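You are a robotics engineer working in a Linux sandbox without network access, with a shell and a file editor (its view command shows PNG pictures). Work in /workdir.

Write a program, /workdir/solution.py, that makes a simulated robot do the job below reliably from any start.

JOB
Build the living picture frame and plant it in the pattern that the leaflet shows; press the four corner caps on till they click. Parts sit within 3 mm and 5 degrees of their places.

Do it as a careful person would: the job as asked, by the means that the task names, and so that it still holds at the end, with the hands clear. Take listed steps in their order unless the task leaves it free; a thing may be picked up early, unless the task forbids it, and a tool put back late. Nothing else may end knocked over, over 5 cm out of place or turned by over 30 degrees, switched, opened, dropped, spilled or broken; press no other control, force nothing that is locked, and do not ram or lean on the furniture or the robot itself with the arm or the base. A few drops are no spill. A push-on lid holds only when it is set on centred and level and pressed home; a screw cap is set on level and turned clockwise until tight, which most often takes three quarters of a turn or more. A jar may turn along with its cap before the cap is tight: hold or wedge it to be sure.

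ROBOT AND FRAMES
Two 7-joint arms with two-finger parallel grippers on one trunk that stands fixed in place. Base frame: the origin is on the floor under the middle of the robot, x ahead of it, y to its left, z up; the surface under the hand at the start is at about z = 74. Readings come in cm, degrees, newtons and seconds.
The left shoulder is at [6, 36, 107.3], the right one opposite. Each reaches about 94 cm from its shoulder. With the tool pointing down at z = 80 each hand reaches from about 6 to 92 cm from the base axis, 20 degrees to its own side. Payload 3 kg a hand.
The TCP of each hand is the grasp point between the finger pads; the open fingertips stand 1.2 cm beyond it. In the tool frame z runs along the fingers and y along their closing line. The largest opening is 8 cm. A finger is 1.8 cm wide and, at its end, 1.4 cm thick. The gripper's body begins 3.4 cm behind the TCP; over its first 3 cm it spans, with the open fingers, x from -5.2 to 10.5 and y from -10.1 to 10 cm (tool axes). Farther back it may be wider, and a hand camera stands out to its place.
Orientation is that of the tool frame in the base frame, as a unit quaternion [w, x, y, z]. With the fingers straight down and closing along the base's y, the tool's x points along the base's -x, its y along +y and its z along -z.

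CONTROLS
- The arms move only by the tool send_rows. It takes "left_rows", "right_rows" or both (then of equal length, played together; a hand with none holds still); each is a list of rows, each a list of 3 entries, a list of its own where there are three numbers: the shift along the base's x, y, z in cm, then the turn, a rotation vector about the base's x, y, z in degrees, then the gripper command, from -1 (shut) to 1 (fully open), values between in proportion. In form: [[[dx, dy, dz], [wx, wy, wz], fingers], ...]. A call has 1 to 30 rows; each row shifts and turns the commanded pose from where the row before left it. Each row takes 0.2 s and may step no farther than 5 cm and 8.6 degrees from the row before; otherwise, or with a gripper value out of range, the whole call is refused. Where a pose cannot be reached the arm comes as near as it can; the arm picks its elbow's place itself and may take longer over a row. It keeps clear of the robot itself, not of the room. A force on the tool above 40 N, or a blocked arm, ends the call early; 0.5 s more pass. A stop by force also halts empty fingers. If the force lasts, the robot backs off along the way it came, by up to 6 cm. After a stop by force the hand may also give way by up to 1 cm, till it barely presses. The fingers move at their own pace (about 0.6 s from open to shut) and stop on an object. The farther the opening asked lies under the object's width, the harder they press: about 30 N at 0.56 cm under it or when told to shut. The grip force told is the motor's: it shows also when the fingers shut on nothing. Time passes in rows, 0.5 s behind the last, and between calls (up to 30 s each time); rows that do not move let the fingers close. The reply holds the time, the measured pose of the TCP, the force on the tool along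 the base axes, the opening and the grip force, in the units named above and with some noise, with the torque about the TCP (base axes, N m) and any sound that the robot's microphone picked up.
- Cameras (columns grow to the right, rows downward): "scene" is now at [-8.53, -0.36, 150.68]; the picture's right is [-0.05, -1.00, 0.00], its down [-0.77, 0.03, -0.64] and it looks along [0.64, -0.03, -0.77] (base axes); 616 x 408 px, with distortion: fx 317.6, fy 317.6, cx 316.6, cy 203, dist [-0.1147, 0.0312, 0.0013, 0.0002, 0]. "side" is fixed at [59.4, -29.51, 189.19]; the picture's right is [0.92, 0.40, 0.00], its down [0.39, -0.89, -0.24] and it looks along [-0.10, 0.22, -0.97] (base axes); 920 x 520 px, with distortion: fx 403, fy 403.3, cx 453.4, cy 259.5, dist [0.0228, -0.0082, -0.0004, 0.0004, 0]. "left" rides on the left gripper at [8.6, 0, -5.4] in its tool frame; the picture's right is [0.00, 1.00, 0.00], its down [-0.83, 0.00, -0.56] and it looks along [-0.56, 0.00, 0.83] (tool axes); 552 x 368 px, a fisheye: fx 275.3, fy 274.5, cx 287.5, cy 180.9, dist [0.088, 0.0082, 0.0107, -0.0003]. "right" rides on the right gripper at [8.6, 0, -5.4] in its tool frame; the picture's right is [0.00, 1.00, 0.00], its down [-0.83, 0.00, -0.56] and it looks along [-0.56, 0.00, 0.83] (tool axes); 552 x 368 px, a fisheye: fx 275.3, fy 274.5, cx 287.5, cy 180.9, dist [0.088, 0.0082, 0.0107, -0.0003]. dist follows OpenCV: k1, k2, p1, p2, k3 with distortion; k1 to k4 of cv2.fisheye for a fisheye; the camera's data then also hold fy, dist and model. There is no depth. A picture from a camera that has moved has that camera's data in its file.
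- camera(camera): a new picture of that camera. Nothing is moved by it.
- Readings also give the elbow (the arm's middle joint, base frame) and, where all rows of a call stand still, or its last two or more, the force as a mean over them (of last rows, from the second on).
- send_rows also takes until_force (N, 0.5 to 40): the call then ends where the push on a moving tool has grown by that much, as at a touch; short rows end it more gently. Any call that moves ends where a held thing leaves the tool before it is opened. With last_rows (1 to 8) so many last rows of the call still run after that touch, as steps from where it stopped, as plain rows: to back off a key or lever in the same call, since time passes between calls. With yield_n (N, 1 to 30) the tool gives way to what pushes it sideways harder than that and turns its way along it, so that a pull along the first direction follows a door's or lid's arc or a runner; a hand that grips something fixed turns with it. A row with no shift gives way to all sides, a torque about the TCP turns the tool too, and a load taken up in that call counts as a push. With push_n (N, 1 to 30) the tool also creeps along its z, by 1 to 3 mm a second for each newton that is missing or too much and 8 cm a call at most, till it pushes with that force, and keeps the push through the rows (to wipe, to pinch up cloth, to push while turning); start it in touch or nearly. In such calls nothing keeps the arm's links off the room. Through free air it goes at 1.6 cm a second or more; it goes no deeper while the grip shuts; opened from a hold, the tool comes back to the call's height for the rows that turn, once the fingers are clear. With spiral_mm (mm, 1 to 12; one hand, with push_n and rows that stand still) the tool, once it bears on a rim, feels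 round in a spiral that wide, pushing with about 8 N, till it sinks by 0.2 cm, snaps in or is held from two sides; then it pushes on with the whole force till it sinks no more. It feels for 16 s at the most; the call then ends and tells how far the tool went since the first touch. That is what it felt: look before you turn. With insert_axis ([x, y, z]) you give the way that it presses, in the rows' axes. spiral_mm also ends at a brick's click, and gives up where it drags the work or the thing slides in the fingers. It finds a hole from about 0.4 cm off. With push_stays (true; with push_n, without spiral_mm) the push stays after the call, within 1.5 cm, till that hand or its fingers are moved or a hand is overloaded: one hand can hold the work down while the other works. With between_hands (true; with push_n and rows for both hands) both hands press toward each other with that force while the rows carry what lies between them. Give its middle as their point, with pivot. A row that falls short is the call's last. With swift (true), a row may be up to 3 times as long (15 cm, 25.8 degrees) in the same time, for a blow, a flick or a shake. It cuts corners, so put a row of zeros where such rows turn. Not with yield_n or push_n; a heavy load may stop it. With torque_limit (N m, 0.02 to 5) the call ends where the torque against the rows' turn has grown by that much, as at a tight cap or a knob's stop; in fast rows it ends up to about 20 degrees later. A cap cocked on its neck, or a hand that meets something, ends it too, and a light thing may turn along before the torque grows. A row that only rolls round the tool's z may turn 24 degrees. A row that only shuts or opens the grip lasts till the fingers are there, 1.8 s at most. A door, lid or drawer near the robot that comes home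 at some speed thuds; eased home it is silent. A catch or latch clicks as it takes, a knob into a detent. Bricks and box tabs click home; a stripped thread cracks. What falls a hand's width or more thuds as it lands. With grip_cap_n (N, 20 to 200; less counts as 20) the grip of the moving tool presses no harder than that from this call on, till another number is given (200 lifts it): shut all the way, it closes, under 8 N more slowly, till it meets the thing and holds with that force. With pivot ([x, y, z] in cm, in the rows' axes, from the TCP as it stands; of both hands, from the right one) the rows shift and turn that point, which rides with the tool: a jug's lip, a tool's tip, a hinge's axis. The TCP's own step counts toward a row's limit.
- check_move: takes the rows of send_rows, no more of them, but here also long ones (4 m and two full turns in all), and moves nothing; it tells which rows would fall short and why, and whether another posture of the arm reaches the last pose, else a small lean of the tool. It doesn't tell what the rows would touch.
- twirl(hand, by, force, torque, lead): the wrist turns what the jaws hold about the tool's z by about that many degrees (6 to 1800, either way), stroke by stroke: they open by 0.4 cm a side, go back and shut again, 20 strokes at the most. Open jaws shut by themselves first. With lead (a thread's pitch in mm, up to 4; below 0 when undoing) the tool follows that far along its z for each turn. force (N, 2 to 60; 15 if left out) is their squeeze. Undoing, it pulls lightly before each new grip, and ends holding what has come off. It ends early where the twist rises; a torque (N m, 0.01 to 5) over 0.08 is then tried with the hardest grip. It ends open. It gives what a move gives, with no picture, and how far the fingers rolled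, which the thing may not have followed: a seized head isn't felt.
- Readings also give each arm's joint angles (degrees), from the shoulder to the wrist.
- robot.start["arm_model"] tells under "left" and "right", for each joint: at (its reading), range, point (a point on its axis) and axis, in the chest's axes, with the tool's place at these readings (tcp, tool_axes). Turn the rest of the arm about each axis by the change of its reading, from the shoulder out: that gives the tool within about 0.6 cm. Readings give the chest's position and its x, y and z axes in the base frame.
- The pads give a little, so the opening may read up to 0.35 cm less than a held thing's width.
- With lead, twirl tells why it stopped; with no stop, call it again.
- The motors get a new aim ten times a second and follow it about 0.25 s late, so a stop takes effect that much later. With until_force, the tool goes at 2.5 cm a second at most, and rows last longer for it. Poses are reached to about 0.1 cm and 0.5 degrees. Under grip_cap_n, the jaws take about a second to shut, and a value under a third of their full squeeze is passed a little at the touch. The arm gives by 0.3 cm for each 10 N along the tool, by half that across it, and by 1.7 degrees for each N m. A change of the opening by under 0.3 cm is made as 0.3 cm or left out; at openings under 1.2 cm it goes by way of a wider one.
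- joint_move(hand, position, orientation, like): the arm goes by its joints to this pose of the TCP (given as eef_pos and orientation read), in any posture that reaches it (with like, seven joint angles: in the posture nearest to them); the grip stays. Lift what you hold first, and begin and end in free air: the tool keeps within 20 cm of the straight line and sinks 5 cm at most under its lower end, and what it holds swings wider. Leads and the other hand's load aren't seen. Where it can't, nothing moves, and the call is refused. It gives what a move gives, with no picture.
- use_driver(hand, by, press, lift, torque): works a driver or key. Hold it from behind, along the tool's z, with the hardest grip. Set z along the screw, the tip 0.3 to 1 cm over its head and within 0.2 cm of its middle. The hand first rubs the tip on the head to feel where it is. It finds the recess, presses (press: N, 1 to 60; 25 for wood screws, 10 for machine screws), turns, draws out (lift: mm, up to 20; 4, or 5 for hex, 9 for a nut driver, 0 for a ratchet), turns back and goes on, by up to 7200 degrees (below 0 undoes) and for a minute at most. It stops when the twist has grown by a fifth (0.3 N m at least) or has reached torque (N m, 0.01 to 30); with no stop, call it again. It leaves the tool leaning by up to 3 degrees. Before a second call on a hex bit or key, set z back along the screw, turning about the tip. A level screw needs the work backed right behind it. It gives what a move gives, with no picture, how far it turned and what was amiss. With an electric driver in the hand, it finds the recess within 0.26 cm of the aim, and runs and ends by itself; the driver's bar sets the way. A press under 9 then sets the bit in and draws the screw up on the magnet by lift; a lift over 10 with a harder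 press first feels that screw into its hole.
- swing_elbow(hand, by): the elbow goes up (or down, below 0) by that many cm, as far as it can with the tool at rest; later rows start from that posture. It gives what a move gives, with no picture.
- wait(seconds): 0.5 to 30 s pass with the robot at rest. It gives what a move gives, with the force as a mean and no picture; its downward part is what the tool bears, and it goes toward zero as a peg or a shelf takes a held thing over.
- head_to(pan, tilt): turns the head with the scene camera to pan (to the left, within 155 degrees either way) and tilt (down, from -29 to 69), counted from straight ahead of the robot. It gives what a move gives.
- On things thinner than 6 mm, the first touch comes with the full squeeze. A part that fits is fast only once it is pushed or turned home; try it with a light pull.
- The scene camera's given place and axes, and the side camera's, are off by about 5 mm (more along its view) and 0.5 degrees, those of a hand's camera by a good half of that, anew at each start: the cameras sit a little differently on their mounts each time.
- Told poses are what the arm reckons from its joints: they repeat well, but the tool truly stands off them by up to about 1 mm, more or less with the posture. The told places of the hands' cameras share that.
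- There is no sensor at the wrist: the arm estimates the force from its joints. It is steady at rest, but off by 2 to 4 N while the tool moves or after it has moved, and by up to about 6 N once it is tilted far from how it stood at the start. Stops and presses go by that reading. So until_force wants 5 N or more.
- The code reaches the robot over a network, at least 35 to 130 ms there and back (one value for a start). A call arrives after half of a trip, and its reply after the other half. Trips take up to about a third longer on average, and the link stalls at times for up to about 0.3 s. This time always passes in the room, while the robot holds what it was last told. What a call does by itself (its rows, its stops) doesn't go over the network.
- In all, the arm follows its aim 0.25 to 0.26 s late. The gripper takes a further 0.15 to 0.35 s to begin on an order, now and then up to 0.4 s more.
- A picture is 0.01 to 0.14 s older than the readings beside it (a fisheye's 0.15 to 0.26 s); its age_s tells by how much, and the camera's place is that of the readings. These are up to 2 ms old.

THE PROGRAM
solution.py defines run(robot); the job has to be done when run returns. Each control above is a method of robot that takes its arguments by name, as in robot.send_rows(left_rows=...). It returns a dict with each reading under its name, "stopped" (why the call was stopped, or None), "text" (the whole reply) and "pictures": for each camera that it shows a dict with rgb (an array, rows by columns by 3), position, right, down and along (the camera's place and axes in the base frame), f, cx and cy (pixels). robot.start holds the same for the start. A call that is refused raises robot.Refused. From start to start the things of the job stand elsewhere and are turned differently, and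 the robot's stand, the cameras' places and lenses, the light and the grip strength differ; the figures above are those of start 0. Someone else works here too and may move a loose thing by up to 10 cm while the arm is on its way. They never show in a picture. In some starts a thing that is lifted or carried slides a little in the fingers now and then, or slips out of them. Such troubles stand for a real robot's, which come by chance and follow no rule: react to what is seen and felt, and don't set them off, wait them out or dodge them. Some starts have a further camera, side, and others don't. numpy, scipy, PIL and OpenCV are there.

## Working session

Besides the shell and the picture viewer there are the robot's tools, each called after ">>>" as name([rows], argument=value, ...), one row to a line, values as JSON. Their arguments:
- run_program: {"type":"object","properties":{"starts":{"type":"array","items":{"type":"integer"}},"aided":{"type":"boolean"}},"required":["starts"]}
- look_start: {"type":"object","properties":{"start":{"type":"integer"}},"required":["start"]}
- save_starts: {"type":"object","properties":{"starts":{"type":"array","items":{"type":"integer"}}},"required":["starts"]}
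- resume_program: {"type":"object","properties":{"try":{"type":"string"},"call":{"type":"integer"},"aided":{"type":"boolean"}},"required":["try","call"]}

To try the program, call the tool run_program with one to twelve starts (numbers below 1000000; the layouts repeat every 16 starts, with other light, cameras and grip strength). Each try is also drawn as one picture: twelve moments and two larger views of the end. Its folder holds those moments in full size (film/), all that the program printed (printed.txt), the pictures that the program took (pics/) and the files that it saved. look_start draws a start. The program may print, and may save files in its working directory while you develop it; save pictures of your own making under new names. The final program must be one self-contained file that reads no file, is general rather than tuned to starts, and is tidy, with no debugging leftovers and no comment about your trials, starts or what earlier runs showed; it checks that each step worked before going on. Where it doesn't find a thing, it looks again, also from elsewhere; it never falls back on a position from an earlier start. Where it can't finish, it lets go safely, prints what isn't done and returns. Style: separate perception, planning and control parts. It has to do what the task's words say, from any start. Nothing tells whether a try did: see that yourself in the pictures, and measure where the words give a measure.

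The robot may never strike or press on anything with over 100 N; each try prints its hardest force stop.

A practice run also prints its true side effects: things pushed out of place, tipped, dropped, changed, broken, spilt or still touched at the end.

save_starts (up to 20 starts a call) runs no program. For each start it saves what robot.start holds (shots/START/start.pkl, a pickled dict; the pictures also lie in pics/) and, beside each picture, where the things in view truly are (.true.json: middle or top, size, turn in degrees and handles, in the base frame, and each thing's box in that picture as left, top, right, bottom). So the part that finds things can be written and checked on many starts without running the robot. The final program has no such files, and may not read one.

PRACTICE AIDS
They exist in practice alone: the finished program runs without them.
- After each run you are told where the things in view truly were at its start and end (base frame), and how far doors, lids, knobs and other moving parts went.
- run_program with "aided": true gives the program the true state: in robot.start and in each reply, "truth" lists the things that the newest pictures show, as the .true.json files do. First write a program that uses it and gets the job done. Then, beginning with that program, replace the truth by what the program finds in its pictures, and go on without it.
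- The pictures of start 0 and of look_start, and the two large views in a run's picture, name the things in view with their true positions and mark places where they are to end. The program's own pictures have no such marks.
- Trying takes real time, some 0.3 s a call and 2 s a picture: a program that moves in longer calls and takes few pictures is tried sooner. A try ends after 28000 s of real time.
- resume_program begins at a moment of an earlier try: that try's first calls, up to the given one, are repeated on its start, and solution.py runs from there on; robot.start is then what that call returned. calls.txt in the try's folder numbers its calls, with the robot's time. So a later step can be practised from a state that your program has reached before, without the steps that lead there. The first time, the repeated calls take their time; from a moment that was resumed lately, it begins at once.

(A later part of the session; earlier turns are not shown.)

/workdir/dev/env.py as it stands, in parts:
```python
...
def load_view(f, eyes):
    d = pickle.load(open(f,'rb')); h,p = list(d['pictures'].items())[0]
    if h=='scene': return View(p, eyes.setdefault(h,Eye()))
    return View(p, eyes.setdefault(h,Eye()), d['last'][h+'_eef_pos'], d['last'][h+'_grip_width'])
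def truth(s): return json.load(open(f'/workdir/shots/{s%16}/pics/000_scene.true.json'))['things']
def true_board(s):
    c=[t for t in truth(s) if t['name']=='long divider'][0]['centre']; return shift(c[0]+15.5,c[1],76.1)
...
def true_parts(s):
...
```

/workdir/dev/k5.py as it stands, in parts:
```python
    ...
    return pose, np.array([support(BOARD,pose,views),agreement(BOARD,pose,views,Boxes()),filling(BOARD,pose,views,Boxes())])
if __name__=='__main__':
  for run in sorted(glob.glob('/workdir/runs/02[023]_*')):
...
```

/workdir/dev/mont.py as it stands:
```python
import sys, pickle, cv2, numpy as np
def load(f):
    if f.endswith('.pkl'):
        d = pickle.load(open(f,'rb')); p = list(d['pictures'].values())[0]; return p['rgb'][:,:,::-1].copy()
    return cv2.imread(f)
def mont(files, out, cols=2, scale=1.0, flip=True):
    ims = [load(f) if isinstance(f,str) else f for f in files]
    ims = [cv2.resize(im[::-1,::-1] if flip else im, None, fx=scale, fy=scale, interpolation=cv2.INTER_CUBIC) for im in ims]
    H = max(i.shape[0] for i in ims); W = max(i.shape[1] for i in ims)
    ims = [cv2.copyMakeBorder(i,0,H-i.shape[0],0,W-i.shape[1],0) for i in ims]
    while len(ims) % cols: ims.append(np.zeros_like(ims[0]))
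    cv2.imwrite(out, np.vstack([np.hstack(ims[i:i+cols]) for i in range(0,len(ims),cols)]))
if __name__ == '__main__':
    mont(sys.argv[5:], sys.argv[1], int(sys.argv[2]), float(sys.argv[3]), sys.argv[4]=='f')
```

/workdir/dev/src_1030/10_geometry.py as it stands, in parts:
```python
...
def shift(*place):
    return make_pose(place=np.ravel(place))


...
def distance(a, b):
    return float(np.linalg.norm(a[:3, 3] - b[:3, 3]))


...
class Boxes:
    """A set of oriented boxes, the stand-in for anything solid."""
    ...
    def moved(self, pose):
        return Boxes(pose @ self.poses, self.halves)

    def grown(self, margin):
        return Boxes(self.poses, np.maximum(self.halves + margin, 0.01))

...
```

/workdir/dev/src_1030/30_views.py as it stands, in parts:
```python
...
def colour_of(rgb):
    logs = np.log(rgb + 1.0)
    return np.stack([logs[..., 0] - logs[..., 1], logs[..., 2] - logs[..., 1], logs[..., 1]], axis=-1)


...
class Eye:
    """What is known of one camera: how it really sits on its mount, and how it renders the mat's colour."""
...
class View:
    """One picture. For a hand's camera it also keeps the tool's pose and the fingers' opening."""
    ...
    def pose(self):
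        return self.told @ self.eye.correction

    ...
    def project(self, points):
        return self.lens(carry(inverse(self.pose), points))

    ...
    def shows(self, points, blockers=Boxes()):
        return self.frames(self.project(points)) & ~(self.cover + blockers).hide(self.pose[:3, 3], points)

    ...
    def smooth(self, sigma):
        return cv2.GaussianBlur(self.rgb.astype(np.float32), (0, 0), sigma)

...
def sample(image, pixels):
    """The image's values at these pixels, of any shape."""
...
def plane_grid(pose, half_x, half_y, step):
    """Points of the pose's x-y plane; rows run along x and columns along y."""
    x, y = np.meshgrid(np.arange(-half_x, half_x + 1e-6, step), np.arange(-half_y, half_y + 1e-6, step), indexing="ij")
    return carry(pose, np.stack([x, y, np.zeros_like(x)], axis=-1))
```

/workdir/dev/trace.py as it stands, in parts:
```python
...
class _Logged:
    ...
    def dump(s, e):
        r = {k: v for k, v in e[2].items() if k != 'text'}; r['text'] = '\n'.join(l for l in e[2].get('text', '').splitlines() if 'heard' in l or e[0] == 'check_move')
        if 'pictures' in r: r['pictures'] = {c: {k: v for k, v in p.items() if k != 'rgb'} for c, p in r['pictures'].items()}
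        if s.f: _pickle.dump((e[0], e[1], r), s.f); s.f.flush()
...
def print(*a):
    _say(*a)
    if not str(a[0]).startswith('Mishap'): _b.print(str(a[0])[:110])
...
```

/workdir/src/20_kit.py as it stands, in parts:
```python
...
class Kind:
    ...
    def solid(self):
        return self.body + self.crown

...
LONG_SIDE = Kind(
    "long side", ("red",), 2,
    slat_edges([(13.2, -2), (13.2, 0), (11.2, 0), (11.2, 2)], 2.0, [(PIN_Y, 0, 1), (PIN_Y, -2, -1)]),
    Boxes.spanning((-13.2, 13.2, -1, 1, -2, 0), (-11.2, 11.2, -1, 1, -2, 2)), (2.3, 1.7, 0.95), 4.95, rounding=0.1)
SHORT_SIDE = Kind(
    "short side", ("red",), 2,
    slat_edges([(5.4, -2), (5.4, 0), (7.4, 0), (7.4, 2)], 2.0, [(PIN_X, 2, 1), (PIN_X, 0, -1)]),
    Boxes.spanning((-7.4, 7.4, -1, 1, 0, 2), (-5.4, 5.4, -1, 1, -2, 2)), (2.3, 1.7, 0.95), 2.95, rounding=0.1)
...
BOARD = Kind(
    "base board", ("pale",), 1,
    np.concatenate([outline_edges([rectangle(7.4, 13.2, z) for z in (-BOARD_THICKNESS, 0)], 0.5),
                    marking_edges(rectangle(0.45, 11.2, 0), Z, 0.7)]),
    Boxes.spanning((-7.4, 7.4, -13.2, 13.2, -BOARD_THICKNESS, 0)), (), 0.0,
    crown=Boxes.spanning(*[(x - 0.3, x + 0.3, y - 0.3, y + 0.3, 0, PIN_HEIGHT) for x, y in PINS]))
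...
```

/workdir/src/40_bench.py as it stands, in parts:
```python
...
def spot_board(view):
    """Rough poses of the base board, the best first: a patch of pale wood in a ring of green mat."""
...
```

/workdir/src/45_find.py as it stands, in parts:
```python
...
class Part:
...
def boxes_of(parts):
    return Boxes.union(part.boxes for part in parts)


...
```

```bash
cd /workdir/dev; cat > l1.py <<'E'
from env import *
S=sorted(int(os.path.basename(d)) for d in glob.glob('/workdir/shots/*'))
def start_views(s):
    d=pickle.load(open(f'/workdir/shots/{s}/start.pkl','rb'))
    return d,{h:View(d['pictures'][h],Eye(),d[h+'_eef_pos'],8.0) for h in ('left','right')}
def patches(s,v):
    b=true_board(s); out={}
    parts=[Part(k,p) for k,p,n,t in true_parts(s)]; bl=boxes_of(parts).grown(1.0)
    def get(pts,bl=Boxes()):
        pts=pts.reshape(-1,3); pts=pts[v.shows(pts,bl)]; return sample(v.smooth(1.5),v.project(pts))
    out['board']=get(plane_grid(b,6,11,.7),bl)
    out['mat']=get(plane_grid(b@shift(-3,0,-1.2),16,40,1.),bl+BOARD.solid.moved(b).grown(1.5))
    out['red']=np.concatenate([get(plane_grid(p.pose@shift(0,0,2),5,.2,.4)) for p in parts if p.kind in(LONG_SIDE,SHORT_SIDE)])
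    return out
if __name__=='__main__':
  rows=[]
  for s in S:
    d,V=start_views(s); bd=spot_board(View(d['pictures']['scene'],Eye())); err=99 if bd is None else distance(bd,true_board(s))
    for h,v in V.items():
        P=patches(s,v)
        if len(P['board'])<20 or len(P['mat'])<20: continue
        m=np.median(colour_of(P['mat']),0); b=np.median(colour_of(P['board']),0)
        rows.append([s,h=='right',err,*m,*(b-m),(P['board'][:,0]>248).mean(),np.median(P['board'][:,0]),v.grain])
  R=np.array(rows); pickle.dump(R,open('l1.pkl','wb')); print(len(R)); names='s right spot mat_r mat_b mat_g d_r d_b d_g clip boardR grain'.split()
  for i,n in enumerate(names):
    if i<2: continue
    o=np.argsort(R[:,i]); f=lambda o:' '.join('%d%s:%.2f'%(R[j,0],'LR'[int(R[j,1])],R[j,i]) for j in o)
    print(n,'| low',f(o[:4]),'| med %.2f'%np.median(R[:,i]),'| high',f(o[-6:]))
E
python3 l1.py
```

```text
152
spot | low 5L:0.00 5R:0.00 11R:0.00 11L:0.00 | med 0.71 | high 144L:1.80 144R:1.80 146R:2.00 146L:2.00 113R:2.24 113L:2.24
mat_r | low 0R:-0.34 123L:-0.29 109L:-0.27 135L:-0.26 | med -0.19 | high 131L:-0.12 0L:-0.12 41L:-0.12 1R:-0.12 128L:-0.11 41R:-0.09
mat_b | low 0L:-0.27 128L:-0.27 131R:-0.26 131L:-0.26 | med -0.17 | high 123L:-0.10 0R:-0.10 138L:-0.10 3L:-0.09 109R:-0.08 109L:-0.07
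mat_g | low 1R:4.10 116R:4.13 155R:4.27 105R:4.30 | med 4.69 | high 152L:5.10 119R:5.10 14L:5.11 103L:5.14 41L:5.16 103R:5.20
d_r | low 41R:0.23 103R:0.26 119R:0.31 7R:0.33 | med 0.45 | high 121L:0.51 123L:0.51 4L:0.51 109L:0.51 8L:0.51 146L:0.52
d_b | low 121L:-0.29 8L:-0.28 4L:-0.27 11L:-0.27 | med -0.23 | high 143R:-0.14 9R:-0.13 152R:-0.12 119R:-0.12 103R:-0.09 7R:-0.08
d_g | low 116L:-0.14 1L:-0.14 14L:-0.14 0L:-0.14 | med 0.24 | high 113R:0.54 138R:0.55 41R:0.58 121R:0.61 1R:0.63 133R:0.65
clip | low 0L:0.00 0R:0.00 1L:0.00 1R:0.00 | med 0.00 | high 152R:0.34 7R:0.37 2R:0.39 107R:0.56 103R:0.67 41R:0.88
boardR | low 155L:103.88 126L:105.89 112L:113.90 109L:120.39 | med 181.83 | high 119R:241.51 41L:242.43 7R:244.25 103R:250.00 107R:250.51 41R:253.78
grain | low 112L:0.95 114L:0.98 137R:1.00 123L:1.00 | med 1.51 | high 140R:2.30 12L:2.32 112R:2.34 101R:2.34 107R:2.34 152R:2.51
```

```bash
cd /workdir; ls; ls src dev runs 2>/dev/null | head -150; wc -l src/*.py
```

```text
dev
pics
runs
shots
solution.py
src
start0
dev:
anom.py
b1.py
b2.py
ba2.pkl
ba_cam.pkl
ba_tool.pkl
blk.py
build.py
c1.py
c2.py
c3.py
c4.py
cal.pkl
chk1.py
chk2.py
chk3.py
chk4.py
chk5.py
chk6.py
cmd.py
cmd2.py
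colours.pkl
e1.py
ed.py
elb.py
env.py
ex1.py
ex2.py
ex3.py
ex4.py
ex5.py
ex6.py
ex7.py
exlib.py
fk.py
h1.py
h2.py
h3.py
h4.py
h5.py
judge.py
k1.py
k2.py
k3.py
k4.py
k5.py
l1.pkl
l1.py
lg.py
lint.py
meas.py
mont.py
plugerr.py
plughist.py
pv.py
replay.py
slides.py
src_1030
sv.py
t1.py
t10.py
t11.py
t12.py
t13.py
t14.py
t15.py
t2.py
t3.py
t4.py
t5.py
t6.py
t7.py
t8.py
t9.py
tr.sh
trace.py

runs:
002_start1
007_start0
008_start17
008_start18
008_start19
008_start20
008_start21
008_start25
008_start27
008_start30
008_start31
009_start0
010_start0
010_start1
010_start10
010_start4
010_start7
010_start8
011_start0
011_start1
011_start10
011_start12
011_start4
011_start7
013_start15
013_start2
013_start3
014_start3
015_start0
015_start14
015_start15
015_start3
015_start9
016_start14
017_start14
018_start0
019_start0
020_start37
020_start38
020_start41
020_start45
020_start46
020_start47
021_start46
022_start35
022_start39
022_start41
022_start42
022_start44
022_start46
023_start32
023_start33
023_start34
023_start36
023_start41
023_start44

src:
10_geometry.py
20_kit.py
30_views.py
35_fit.py
40_bench.py
45_find.py
50_scene.py
60_plan.py
70_control.py
75_skills.py
80_job.py
   176 src/10_geometry.py
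   188 src/20_kit.py
   145 src/30_views.py
   158 src/35_fit.py
   150 src/40_bench.py
   191 src/45_find.py
   253 src/50_scene.py
   441 src/60_plan.py
   167 src/70_control.py
   299 src/75_skills.py
   212 src/80_job.py
  2380 total
```

```bash
cd /workdir; cat src/10_geometry.py src/20_kit.py src/30_views.py
```

```text
"""Builds the living picture frame and plants it in the pattern of the leaflet.

The file has five parts: geometry, the kit's models, perception, planning and
control; the job itself comes last. Lengths are in cm, angles in degrees, and a
pose is a 4 x 4 matrix in the robot's base frame unless it says otherwise.
"""
import itertools
from collections import Counter
from contextlib import suppress
from dataclasses import dataclass, field
from functools import cache, cached_property

import cv2
import numpy as np
from scipy.optimize import linear_sum_assignment
from scipy.spatial.transform import Rotation

# ======================================================================
# Geometry
# ======================================================================

X, Y, Z = np.eye(3)


def unit(vectors):
    return vectors / np.maximum(np.linalg.norm(vectors, axis=-1, keepdims=True), 1e-9)


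def make_pose(axes=np.eye(3), place=(0.0, 0.0, 0.0)):
    pose = np.zeros(np.shape(axes)[:-2] + (4, 4))
    pose[..., :3, :3], pose[..., :3, 3], pose[..., 3, 3] = axes, place, 1.0
    return pose


def shift(*place):
    return make_pose(place=np.ravel(place))


def raised(poses, height):
    return shift(0, 0, height) @ poses


def turn(axis, degrees):
    vectors = unit(np.asarray(axis, float)) * np.asarray(degrees, float)[..., None]
    return make_pose(Rotation.from_rotvec(vectors, degrees=True).as_matrix())


def small_motion(steps):
    """The pose for three shifts followed by a rotation vector."""
    steps = np.asarray(steps, float)
    return make_pose(Rotation.from_rotvec(steps[..., 3:], degrees=True).as_matrix(), steps[..., :3])


def rotation_vector(pose):
    return Rotation.from_matrix(pose[..., :3, :3]).as_rotvec(degrees=True)


def inverse(pose):
    return np.linalg.inv(pose)


def carry(pose, points):
    """The points as the pose, or each of several poses, places them."""
    if pose.ndim == 2:
        return points @ pose[:3, :3].T + pose[:3, 3]
    return points @ pose[:, :3, :3].transpose(0, 2, 1) + pose[:, None, :3, 3]


def angle_between(a, b):
    return np.degrees(np.arccos(np.clip(np.sum(unit(a) * unit(b), axis=-1), -1.0, 1.0)))


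def swing(source, target):
    """The least turn that takes one direction into another."""
    axis = np.cross(source, target)
    return turn(axis if np.linalg.norm(axis) > 1e-6 else X, angle_between(source, target))


def turned_in_place(pose, rotation):
    return make_pose(rotation[..., :3, :3] @ pose[..., :3, :3], pose[..., :3, 3])


def distance(a, b):
    return float(np.linalg.norm(a[:3, 3] - b[:3, 3]))


def small_size(motion):
    """One measure for a small motion, in which 10 degrees count as much as 1 cm."""
    return float(np.linalg.norm(motion[:3, 3]) + np.linalg.norm(rotation_vector(motion)) / 10)


class Boxes:
    """A set of oriented boxes, the stand-in for anything solid."""

    def __init__(self, poses=(), halves=()):
        self.poses = np.reshape(np.asarray(poses, float), (-1, 4, 4))
        self.halves = np.reshape(np.asarray(halves, float), (-1, 3))

    @classmethod
    def spanning(cls, *spans):
        """Boxes along the axes, each given as (x0, x1, y0, y1, z0, z1)."""
        spans = np.reshape(spans, (-1, 3, 2))
        return cls([shift(span.mean(1)) for span in spans], np.abs(np.diff(spans)) / 2)

    @classmethod
    def union(cls, sets):
        return sum(sets, cls())

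    def __add__(self, other):
        return Boxes(np.concatenate([self.poses, other.poses]), np.concatenate([self.halves, other.halves]))

    def moved(self, pose):
        return Boxes(pose @ self.poses, self.halves)

    def grown(self, margin):
        return Boxes(self.poses, np.maximum(self.halves + margin, 0.01))

    def near(self, point, radius):
        keep = np.linalg.norm(np.maximum(np.abs(self.local(point[None])[:, 0]) - self.halves, 0), axis=1) < radius
        return Boxes(self.poses[keep], self.halves[keep])

    def local(self, points):
        """The points in every box's own frame: boxes x points x 3."""
        return (points[None] - self.poses[:, None, :3, 3]) @ self.poses[:, :3, :3]

    def corners(self):
        signs = np.array(list(itertools.product((-1, 1), repeat=3)))
        return carry(self.poses, signs * self.halves[:, None])

    def pieces(self, length):
        """The same solid, cut into boxes that are no longer than this."""
        poses, halves = [], []
        for pose, half in zip(self.poses, self.halves):
            counts = np.ceil(2 * half / length).astype(int)
            for index in np.ndindex(*counts):
                poses.append(pose @ shift((2 * np.array(index) + 1 - counts) * half / counts))
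                halves.append(half / counts)
        return Boxes(poses, halves)

    def contain(self, points):
        inside = np.zeros(len(points), bool)
        for pose, half in zip(self.poses, self.halves):
            inside |= (np.abs((points - pose[:3, 3]) @ pose[:3, :3]) < half).all(1)
        return inside

    def hide(self, eye, points):
        """For each point, whether a box lies between it and the eye."""
        start = self.local(eye[None])
        ray = self.local(points) - start
        ray[np.abs(ray) < 1e-9] = 1e-9
        middle, spread = -start / ray, self.halves[:, None] / np.abs(ray)
        enter, leave = (middle - spread).max(2), (middle + spread).min(2)
        return ((enter < leave) & (enter < 1) & (leave > 0)).any(0)

    def clearance(self, others, poses, enough=2.0):
        """The gap to the other boxes for each pose of these (below 0: they overlap)."""
        result = np.full(len(poses), enough)
        for own, half in zip(self.poses, self.halves):
            placed = poses @ own
            offsets = others.local(placed[:, :3, 3])
            apart = np.linalg.norm(np.maximum(np.abs(offsets) - others.halves[:, None], 0), axis=2)
            box, row = np.nonzero(apart < np.linalg.norm(half) + enough)
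            axes = others.poses[box, :3, :3].transpose(0, 2, 1) @ placed[row, :3, :3]
            np.minimum.at(result, row, separation(others.halves[box], half, axes, offsets[box, row]))
        return result


def separation(half_a, half_b, axes, offset):
    """The widest gap along any separating axis; box b has these axes and this offset in box a's frame."""
    own = np.broadcast_to(np.eye(3), axes.shape)
    theirs = axes.transpose(0, 2, 1)
    crossed = np.cross(own[:, :, None], theirs[:, None]).reshape(-1, 9, 3)
    tests = unit(np.concatenate([own, theirs, crossed], axis=1))
    gaps = np.abs(tests @ offset[:, :, None])[..., 0] - (np.abs(tests) @ half_a[:, :, None])[..., 0]
    gaps -= np.abs(tests @ axes) @ half_b
    return np.where(np.linalg.norm(tests, axis=2) > 0.5, gaps, -np.inf).max(1)
# ======================================================================
# The kit, the workplace and the hand
# ======================================================================

PIN_X, PIN_Y, PIN_HEIGHT = 6.4, 12.2, 4.95
BOARD_THICKNESS, GROOVE_DEPTH, FRAME_HEIGHT, CELL_PITCH = 1.2, 0.4, 4.0, 5.8
MAT_THICKNESS, WALL_GAP = 0.9, 14.7
LEAFLET_SIZE, LEAFLET_GAP, LEAFLET_LEAN = (42.0, 29.7), 15.3, 30.0


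def outline_edges(rings, spacing):
    """Samples the edges of the solid that these closed rings span.

    Each row holds a point, the edge's direction and the normals of the two faces that meet there.
    """
    rings = np.asarray(rings, float)
    ahead = np.roll(rings, -1, axis=1)
    axis = unit(np.cross(rings[0], ahead[0]).sum(0))
    if axis @ (rings[-1] - rings[0]).mean(0) < 0:
        return outline_edges(rings[::-1], spacing)
    walls = unit(np.cross(ahead[:-1] - rings[:-1] + ahead[1:] - rings[1:], rings[1:] - rings[:-1]))
    lid = np.broadcast_to(axis, walls[:1].shape)
    faces = np.concatenate([-lid, walls, lid])
    edges = [(rings, ahead, faces[:-1], faces[1:]), (rings[:-1], rings[1:], walls, np.roll(walls, 1, axis=1))]
    rows = []
    for group in edges:
        for start, end, first, second in zip(*(part.reshape(-1, 3) for part in group)):
            count = max(1, round(np.linalg.norm(end - start) / spacing))
            rows += [(start + (end - start) * (i + 0.5) / count, unit(end - start), first, second)
                     for i in range(count)]
    return np.array(rows)


def marking_edges(ring, normal, spacing):
    """Samples a closed line that lies in a face, such as the rim of a hole."""
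    rows = []
    for start, end in zip(ring, np.roll(ring, -1, axis=0)):
        count = max(1, round(np.linalg.norm(end - start) / spacing))
        rows += [(start + (end - start) * (i + 0.5) / count, unit(end - start), normal, normal) for i in range(count)]
    return np.array(rows)


def circle(radius, x, y, z, count=16):
    angles = np.arange(count) * 2 * np.pi / count
    return np.stack([x + radius * np.cos(angles), y + radius * np.sin(angles), np.full(count, z)], axis=1)


def rectangle(half_x, half_y, z):
    return np.array([(-half_x, -half_y, z), (half_x, -half_y, z), (half_x, half_y, z), (-half_x, half_y, z)])


def rounded_square(half, radius, z):
    angles = np.radians([quarter * 90 + step * 30 for quarter in range(4) for step in range(4)])
    centres = np.repeat([(1, 1), (-1, 1), (-1, -1), (1, -1)], 4, axis=0) * (half - radius)
    return np.c_[centres + radius * np.c_[np.cos(angles), np.sin(angles)], np.full(16, z)]


def round_block(radius, bottom, top):
    return Boxes.union(Boxes.spanning((-radius, radius, -0.55 * radius, 0.55 * radius, bottom, top)).moved(turn(Z, angle))
                       for angle in (0, 60, 120))


def slat_edges(half_profile, thickness, holes=()):
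    """A slat along x, from the half of its side view at positive x, listed from the bottom up."""
    profile = list(half_profile) + [(-x, z) for x, z in reversed(half_profile)]
    rings = [[(x, y, z) for x, z in profile] for y in (-thickness / 2, thickness / 2)]
    rims = [marking_edges(circle(0.39, side * x, 0, z, 12), Z * facing, 1.0)
            for x, z, facing in holes for side in (-1, 1)]
    return np.concatenate([outline_edges(rings, 0.45), *rims])


@dataclass(eq=False)
class Kind:
    """A sort of part. Its frame has x along its length and z up, as it sits in the finished picture."""
    name: str
    materials: tuple
    count: int
    edges: np.ndarray
    body: Boxes
    bites: tuple          # how far the fingertips may reach down it, the best first
    entry: float          # how far over its seat it may first touch something
    symmetry: int = 2
    rounding: float = 0.0
    crown: Boxes = field(default_factory=Boxes)
    bearing: Boxes = None  # where flat pads get a hold on it, if that is not all of its body

    @cached_property
    def solid(self):
        return self.body + self.crown

    @cached_property
    def half(self):
        return np.abs(self.edges[:, 0]).max((0,))

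    @cached_property
    def core(self):
        """Boxes that lie inside the body and may hide its edges."""
        return self.body.grown(-0.13) if self.is_slat else Boxes()

    @property
    def is_slat(self):
        return self.symmetry == 2

    @cached_property
    def rests(self):
        """The ways in which the part may lie: upright, on its side and upside down."""
        return np.array([turn(X, angle) for angle in (0, 90, 180)])

    def depth(self, poses):
        """How far the part's lowest point lies under its middle."""
        return -(poses[..., 2, :3] @ self.edges[::2, 0].T).min(-1)

    @cached_property
    def twins(self):
        """The turns that leave the part looking the same."""
        return np.array([turn(Z, 360 * k / self.symmetry) for k in range(self.symmetry)])


def notch(middle):
    return [(middle + 0.65, 1.9), (middle + 0.45, 1.7), (middle + 0.45, 0.2),
            (middle - 0.45, 0.2), (middle - 0.45, 1.7), (middle - 0.65, 1.9)]


CAP_PROFILE = ((0.88, -0.76), (0.88, 0.44), (0.65, 0.64), (0.25, 0.76))
PLUG_PROFILE = ((1.85, -1.5), (2.04, -1.32), (2.27, 1.26), (2.18, 1.5))
LONG_SIDE = Kind(
    "long side", ("red",), 2,
    slat_edges([(13.2, -2), (13.2, 0), (11.2, 0), (11.2, 2)], 2.0, [(PIN_Y, 0, 1), (PIN_Y, -2, -1)]),
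    Boxes.spanning((-13.2, 13.2, -1, 1, -2, 0), (-11.2, 11.2, -1, 1, -2, 2)), (2.3, 1.7, 0.95), 4.95, rounding=0.1)
SHORT_SIDE = Kind(
    "short side", ("red",), 2,
    slat_edges([(5.4, -2), (5.4, 0), (7.4, 0), (7.4, 2)], 2.0, [(PIN_X, 2, 1), (PIN_X, 0, -1)]),
    Boxes.spanning((-7.4, 7.4, -1, 1, 0, 2), (-5.4, 5.4, -1, 1, -2, 2)), (2.3, 1.7, 0.95), 2.95, rounding=0.1)
LONG_DIVIDER = Kind(
    "long divider", ("pale",), 1,
    slat_edges([(11.05, -1.9), (11.15, -1.8), (11.15, 1.65), (10.9, 1.9), *notch(CELL_PITCH), *notch(0)[:3]], 0.8),
    Boxes.spanning((-11.15, 11.15, -0.4, 0.4, -1.9, 0.2),
                   *[(side * a, side * b, -0.4, 0.4, -1.9, 1.9) for a, b in ((0.45, 5.35), (6.25, 11.15))
                     for side in (-1, 1)]), (2.2, 1.6, 0.65), 4.4)
SHORT_DIVIDER = Kind(
    "short divider", ("pale",), 3,
    slat_edges([(0.45, 0), (0.45, -1.5), (0.65, -1.7), (5.15, -1.7), (5.3, -1.55), (5.3, 1.45), (5.05, 1.7)], 0.8),
    Boxes.spanning((-5.3, 5.3, -0.4, 0.4, 0, 1.7),
                   *[(side * 0.45, side * 5.3, -0.4, 0.4, -1.7, 1.7) for side in (-1, 1)]), (2.0, 1.5, 0.65), 4.0)
CAP = Kind(
    "cap", ("brass", "gold"), 4,
    np.concatenate([outline_edges([circle(radius, 0, 0, z, 24) for radius, z in CAP_PROFILE], 0.25),
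                    marking_edges(circle(0.33, 0, 0, -0.76, 12), -Z, 1.0)]),
    round_block(0.85, -0.74, 0.74), (1.2, 1.4, 0.95), 0.95, symmetry=24,
    bearing=Boxes.spanning((-0.12, 0.12, -0.9, 0.9, -0.76, 0.44), (-0.25, 0.25, -0.25, 0.25, -0.76, 0.76)))
PLUG = Kind(
    "plug", ("soil",), 8,
    outline_edges([rounded_square(half, 0.6, z) for half, z in PLUG_PROFILE], 0.3),
    Boxes.spanning((-2.22, 2.22, -1.85, 1.85, -1.45, 1.5), (-1.85, 1.85, -2.22, 2.22, -1.45, 1.5)),
    (0.9, 2.2), 4.0, symmetry=4,
    crown=Boxes.spanning((-0.5, 0.5, -0.5, 0.5, 1.5, 2.5)) + round_block(1.85, 2.2, 3.4) + round_block(1.35, 3.0, 4.45))
KINDS = (LONG_SIDE, SHORT_SIDE, CAP, LONG_DIVIDER, SHORT_DIVIDER, PLUG)

# The board's frame lies in the middle of its top, with x towards the leaflet and y to the left.
PINS = [(x * PIN_X, y * PIN_Y) for x in (1, -1) for y in (1, -1)]
CELLS = [(x * CELL_PITCH, y * CELL_PITCH) for x in (0.5, -0.5) for y in (1.5, 0.5, -0.5, -1.5)]
BOARD = Kind(
    "base board", ("pale",), 1,
    np.concatenate([outline_edges([rectangle(7.4, 13.2, z) for z in (-BOARD_THICKNESS, 0)], 0.5),
                    marking_edges(rectangle(0.45, 11.2, 0), Z, 0.7)]),
    Boxes.spanning((-7.4, 7.4, -13.2, 13.2, -BOARD_THICKNESS, 0)), (), 0.0,
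    crown=Boxes.spanning(*[(x - 0.3, x + 0.3, y - 0.3, y + 0.3, 0, PIN_HEIGHT) for x, y in PINS]))

# The hand in the tool's frame.
FINGERTIP = 1.2
CAMERA_MOUNT = make_pose(np.array([(0, 1, 0), (-0.8274, 0, -0.5616), (-0.5616, 0, 0.8274)]).T, (8.6, 0, -5.4))
POINTING_DOWN = turn(Y, 180)
PALM = Boxes.spanning((-2.3, 2.3, -10.2, 10.2, -7.0, -3.4), (-3.2, 3.2, -10.4, 10.4, -11.5, -6.5),
                      (-5.2, -2.0, -1.9, 1.9, -8.1, -4.2))
CAMERA_BODY = Boxes.spanning((7.3, 11.3, -1.7, 1.7, -8.4, -4.6), (3.0, 8.0, -1.0, 1.0, -10.0, -6.3))
WRIST = Boxes.spanning((-6.5, 6.5, -8.5, 8.5, -15.0, -10.5), (-5.5, 5.5, -5.5, 5.5, -29.0, -15.0))


def fingers(opening):
    inner = opening / 2
    one = Boxes.spanning((-0.9, 0.9, inner, inner + 1.45, -0.8, FINGERTIP),
                         (-1.05, 1.05, inner + 1.0, inner + 2.65, -3.5, -2.3))
    one += Boxes([shift(0, inner + 1.56, -0.72) @ turn(X, 19.4)], [(0.95, 0.5, 1.85)])
    return one + one.moved(turn(Z, 180))


def hand_boxes(opening):
    return fingers(opening) + PALM + CAMERA_BODY + WRIST
# ======================================================================
# Perception: pictures
# ======================================================================


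# A colour is the log of red over green, of blue over green, and of green, each less that of the mat.
# Per material: its mean, and its spread towards grey, round grey and in brightness.
GREY = np.array([0.23, 0.10])
MATERIALS = {
    "mat": ((0.0, 0.0, 0.0), (0.045, 0.035, 0.5)),
    "table": ((0.275, 0.04, 0.55), (0.04, 0.025, 0.45)),
    "grey": ((0.22, 0.10, -0.3), (0.04, 0.04, 1.0)),
    "red": ((0.66, -0.22, -0.5), (0.08, 0.045, 0.55)),
    "pale": ((0.465, -0.235, 0.15), (0.06, 0.035, 0.45)),
    "soil": ((0.43, -0.11, -0.85), (0.06, 0.045, 0.5)),
    "brass": ((0.40, -0.80, -0.6), (0.25, 0.09, 0.8)),
    "gold": ((0.36, -0.42, 0.05), (0.12, 0.04, 0.35)),
    "green": ((-0.01, -0.19, -0.2), (0.09, 0.04, 0.35)),
    "blue": ((0.15, 0.13, 0.0), (0.06, 0.035, 0.35)),
    "purple": ((0.43, 0.32, -0.35), (0.06, 0.04, 0.4)),
}
PLANTS = ("gold", "green", "blue", "purple")
BACKGROUND = ("mat", "table", "grey")


def colour_of(rgb):
    logs = np.log(rgb + 1.0)
    return np.stack([logs[..., 0] - logs[..., 1], logs[..., 2] - logs[..., 1], logs[..., 1]], axis=-1)


def likelihood(colours, material):
    mean, spread = MATERIALS[material]
    a, b = unit(mean[:2] - GREY)
    sheen = 0.25 * np.linalg.norm(mean[:2] - GREY)  # the brighter a surface looks, the greyer
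    axes = np.array([(a, -b, 0), (b, a, 0), (sheen, 0, 1)]) / spread
    squares = np.square((colours - np.float32(mean)) @ axes.astype(np.float32)).sum(-1)
    return (1 + squares / 8) ** -5.5 / np.float32(np.prod(spread))


class Eye:
    """What is known of one camera: how it really sits on its mount, and how it renders the mat's colour."""

    def __init__(self):
        self.correction = np.eye(4)
        self.mat_colour = np.zeros(3)


class View:
    """One picture. For a hand's camera it also keeps the tool's pose and the fingers' opening."""

    def __init__(self, picture, eye, tool_place=None, opening=8.0):
        self.rgb = np.asarray(picture["rgb"])
        self.eye = eye
        self.focal = np.array([picture["f"], picture.get("fy", picture["f"])], float)
        self.centre = np.array([picture["cx"], picture["cy"]], float)
        self.distortion = np.r_[picture.get("dist", ()), np.zeros(5)][:5]
        self.fisheye = picture.get("model") == "fisheye"
        axes = Rotation.from_matrix(np.array([picture[name] for name in ("right", "down", "along")]).T).as_matrix()
        self.told = make_pose(axes, picture["position"])
        self.tool, self.cover = None, Boxes()
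        if tool_place is not None:
            self.tool = make_pose((self.told @ inverse(CAMERA_MOUNT))[:3, :3], tool_place)
            self.told = self.tool @ CAMERA_MOUNT
            self.cover = (fingers(opening + 0.45).grown(0.15) + PALM.grown(0.3)).moved(self.tool)

    @property
    def pose(self):
        return self.told @ self.eye.correction

    def lens(self, points):
        """Pixels of points that are given in the camera's frame."""
        k = self.distortion
        if self.fisheye:
            radius = np.hypot(points[..., 0], points[..., 1]) + 1e-9
            angle = np.minimum(np.arctan2(radius, points[..., 2]), 1.6)
            square = angle * angle
            scale = angle * (1 + square * (k[0] + square * (k[1] + square * (k[2] + square * k[3])))) / radius
            return points[..., :2] * scale[..., None] * self.focal + self.centre
        x, y = np.moveaxis(points[..., :2] / np.maximum(points[..., 2:], 1e-3), -1, 0)
        square = np.minimum(x * x + y * y, 2.0)
        scale = 1 + square * (k[0] + square * (k[1] + square * k[4]))
        bent = (x * scale + 2 * k[2] * x * y + k[3] * (square + 2 * x * x),
                y * scale + k[2] * (square + 2 * y * y) + 2 * k[3] * x * y)
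        return np.stack(bent, axis=-1) * self.focal + self.centre

    def project(self, points):
        return self.lens(carry(inverse(self.pose), points))

    def frames(self, pixels, border=2):
        return ((pixels >= border) & (pixels <= np.array(self.rgb.shape[1::-1]) - 1 - border)).all(-1)

    def shows(self, points, blockers=Boxes()):
        return self.frames(self.project(points)) & ~(self.cover + blockers).hide(self.pose[:3, 3], points)

    def silhouette(self, boxes):
        """The pixels that these boxes cover."""
        mask = np.zeros(self.rgb.shape[:2], np.uint8)
        for corners in self.project(boxes.pieces(5.0).corners()):
            if self.frames(corners, -60).any():
                cv2.fillConvexPoly(mask, cv2.convexHull(np.round(corners).astype(np.int32)), 1)
        return mask > 0

    @cached_property
    def unobstructed(self):
        return ~self.silhouette(self.cover)

    def smooth(self, sigma):
        return cv2.GaussianBlur(self.rgb.astype(np.float32), (0, 0), sigma)

    @cached_property
    def sharp(self):
        return self.smooth(0.7)

    def colours(self):
        return colour_of(self.smooth(0.9)) - self.eye.mat_colour.astype(np.float32)

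    @cached_property
    def shares(self):
        colours = self.colours()
        odds = np.array([likelihood(colours, material) for material in MATERIALS])
        return dict(zip(MATERIALS, np.uint8(255 * odds / odds.sum(0))))

    def material(self, *names):
        """For each pixel, the chance that it shows one of these materials."""
        return sum(self.shares[name].astype(np.float32) for name in names) / 255

    @cached_property
    def grain(self):
        """How steep a change in brightness the picture's noise alone makes."""
        return float(np.median(np.linalg.norm(np.diff(self.sharp[::4], axis=1), axis=2)))


def sample(image, pixels):
    """The image's values at these pixels, of any shape."""
    flat = pixels.reshape(-1, 2).astype(np.float32)
    padded = np.zeros((-(-len(flat) // 1024) * 1024 or 1024, 2), np.float32)
    padded[:len(flat)] = np.clip(flat, -1e4, 1e4)
    values = cv2.remap(image, padded.reshape(-1, 1024, 2), None, cv2.INTER_LINEAR, borderMode=cv2.BORDER_REPLICATE)
    return values.reshape(len(padded), -1)[:len(flat)].reshape(pixels.shape[:-1] + image.shape[2:])


def plane_grid(pose, half_x, half_y, step):
    """Points of the pose's x-y plane; rows run along x and columns along y."""
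    x, y = np.meshgrid(np.arange(-half_x, half_x + 1e-6, step), np.arange(-half_y, half_y + 1e-6, step), indexing="ij")
    return carry(pose, np.stack([x, y, np.zeros_like(x)], axis=-1))
```

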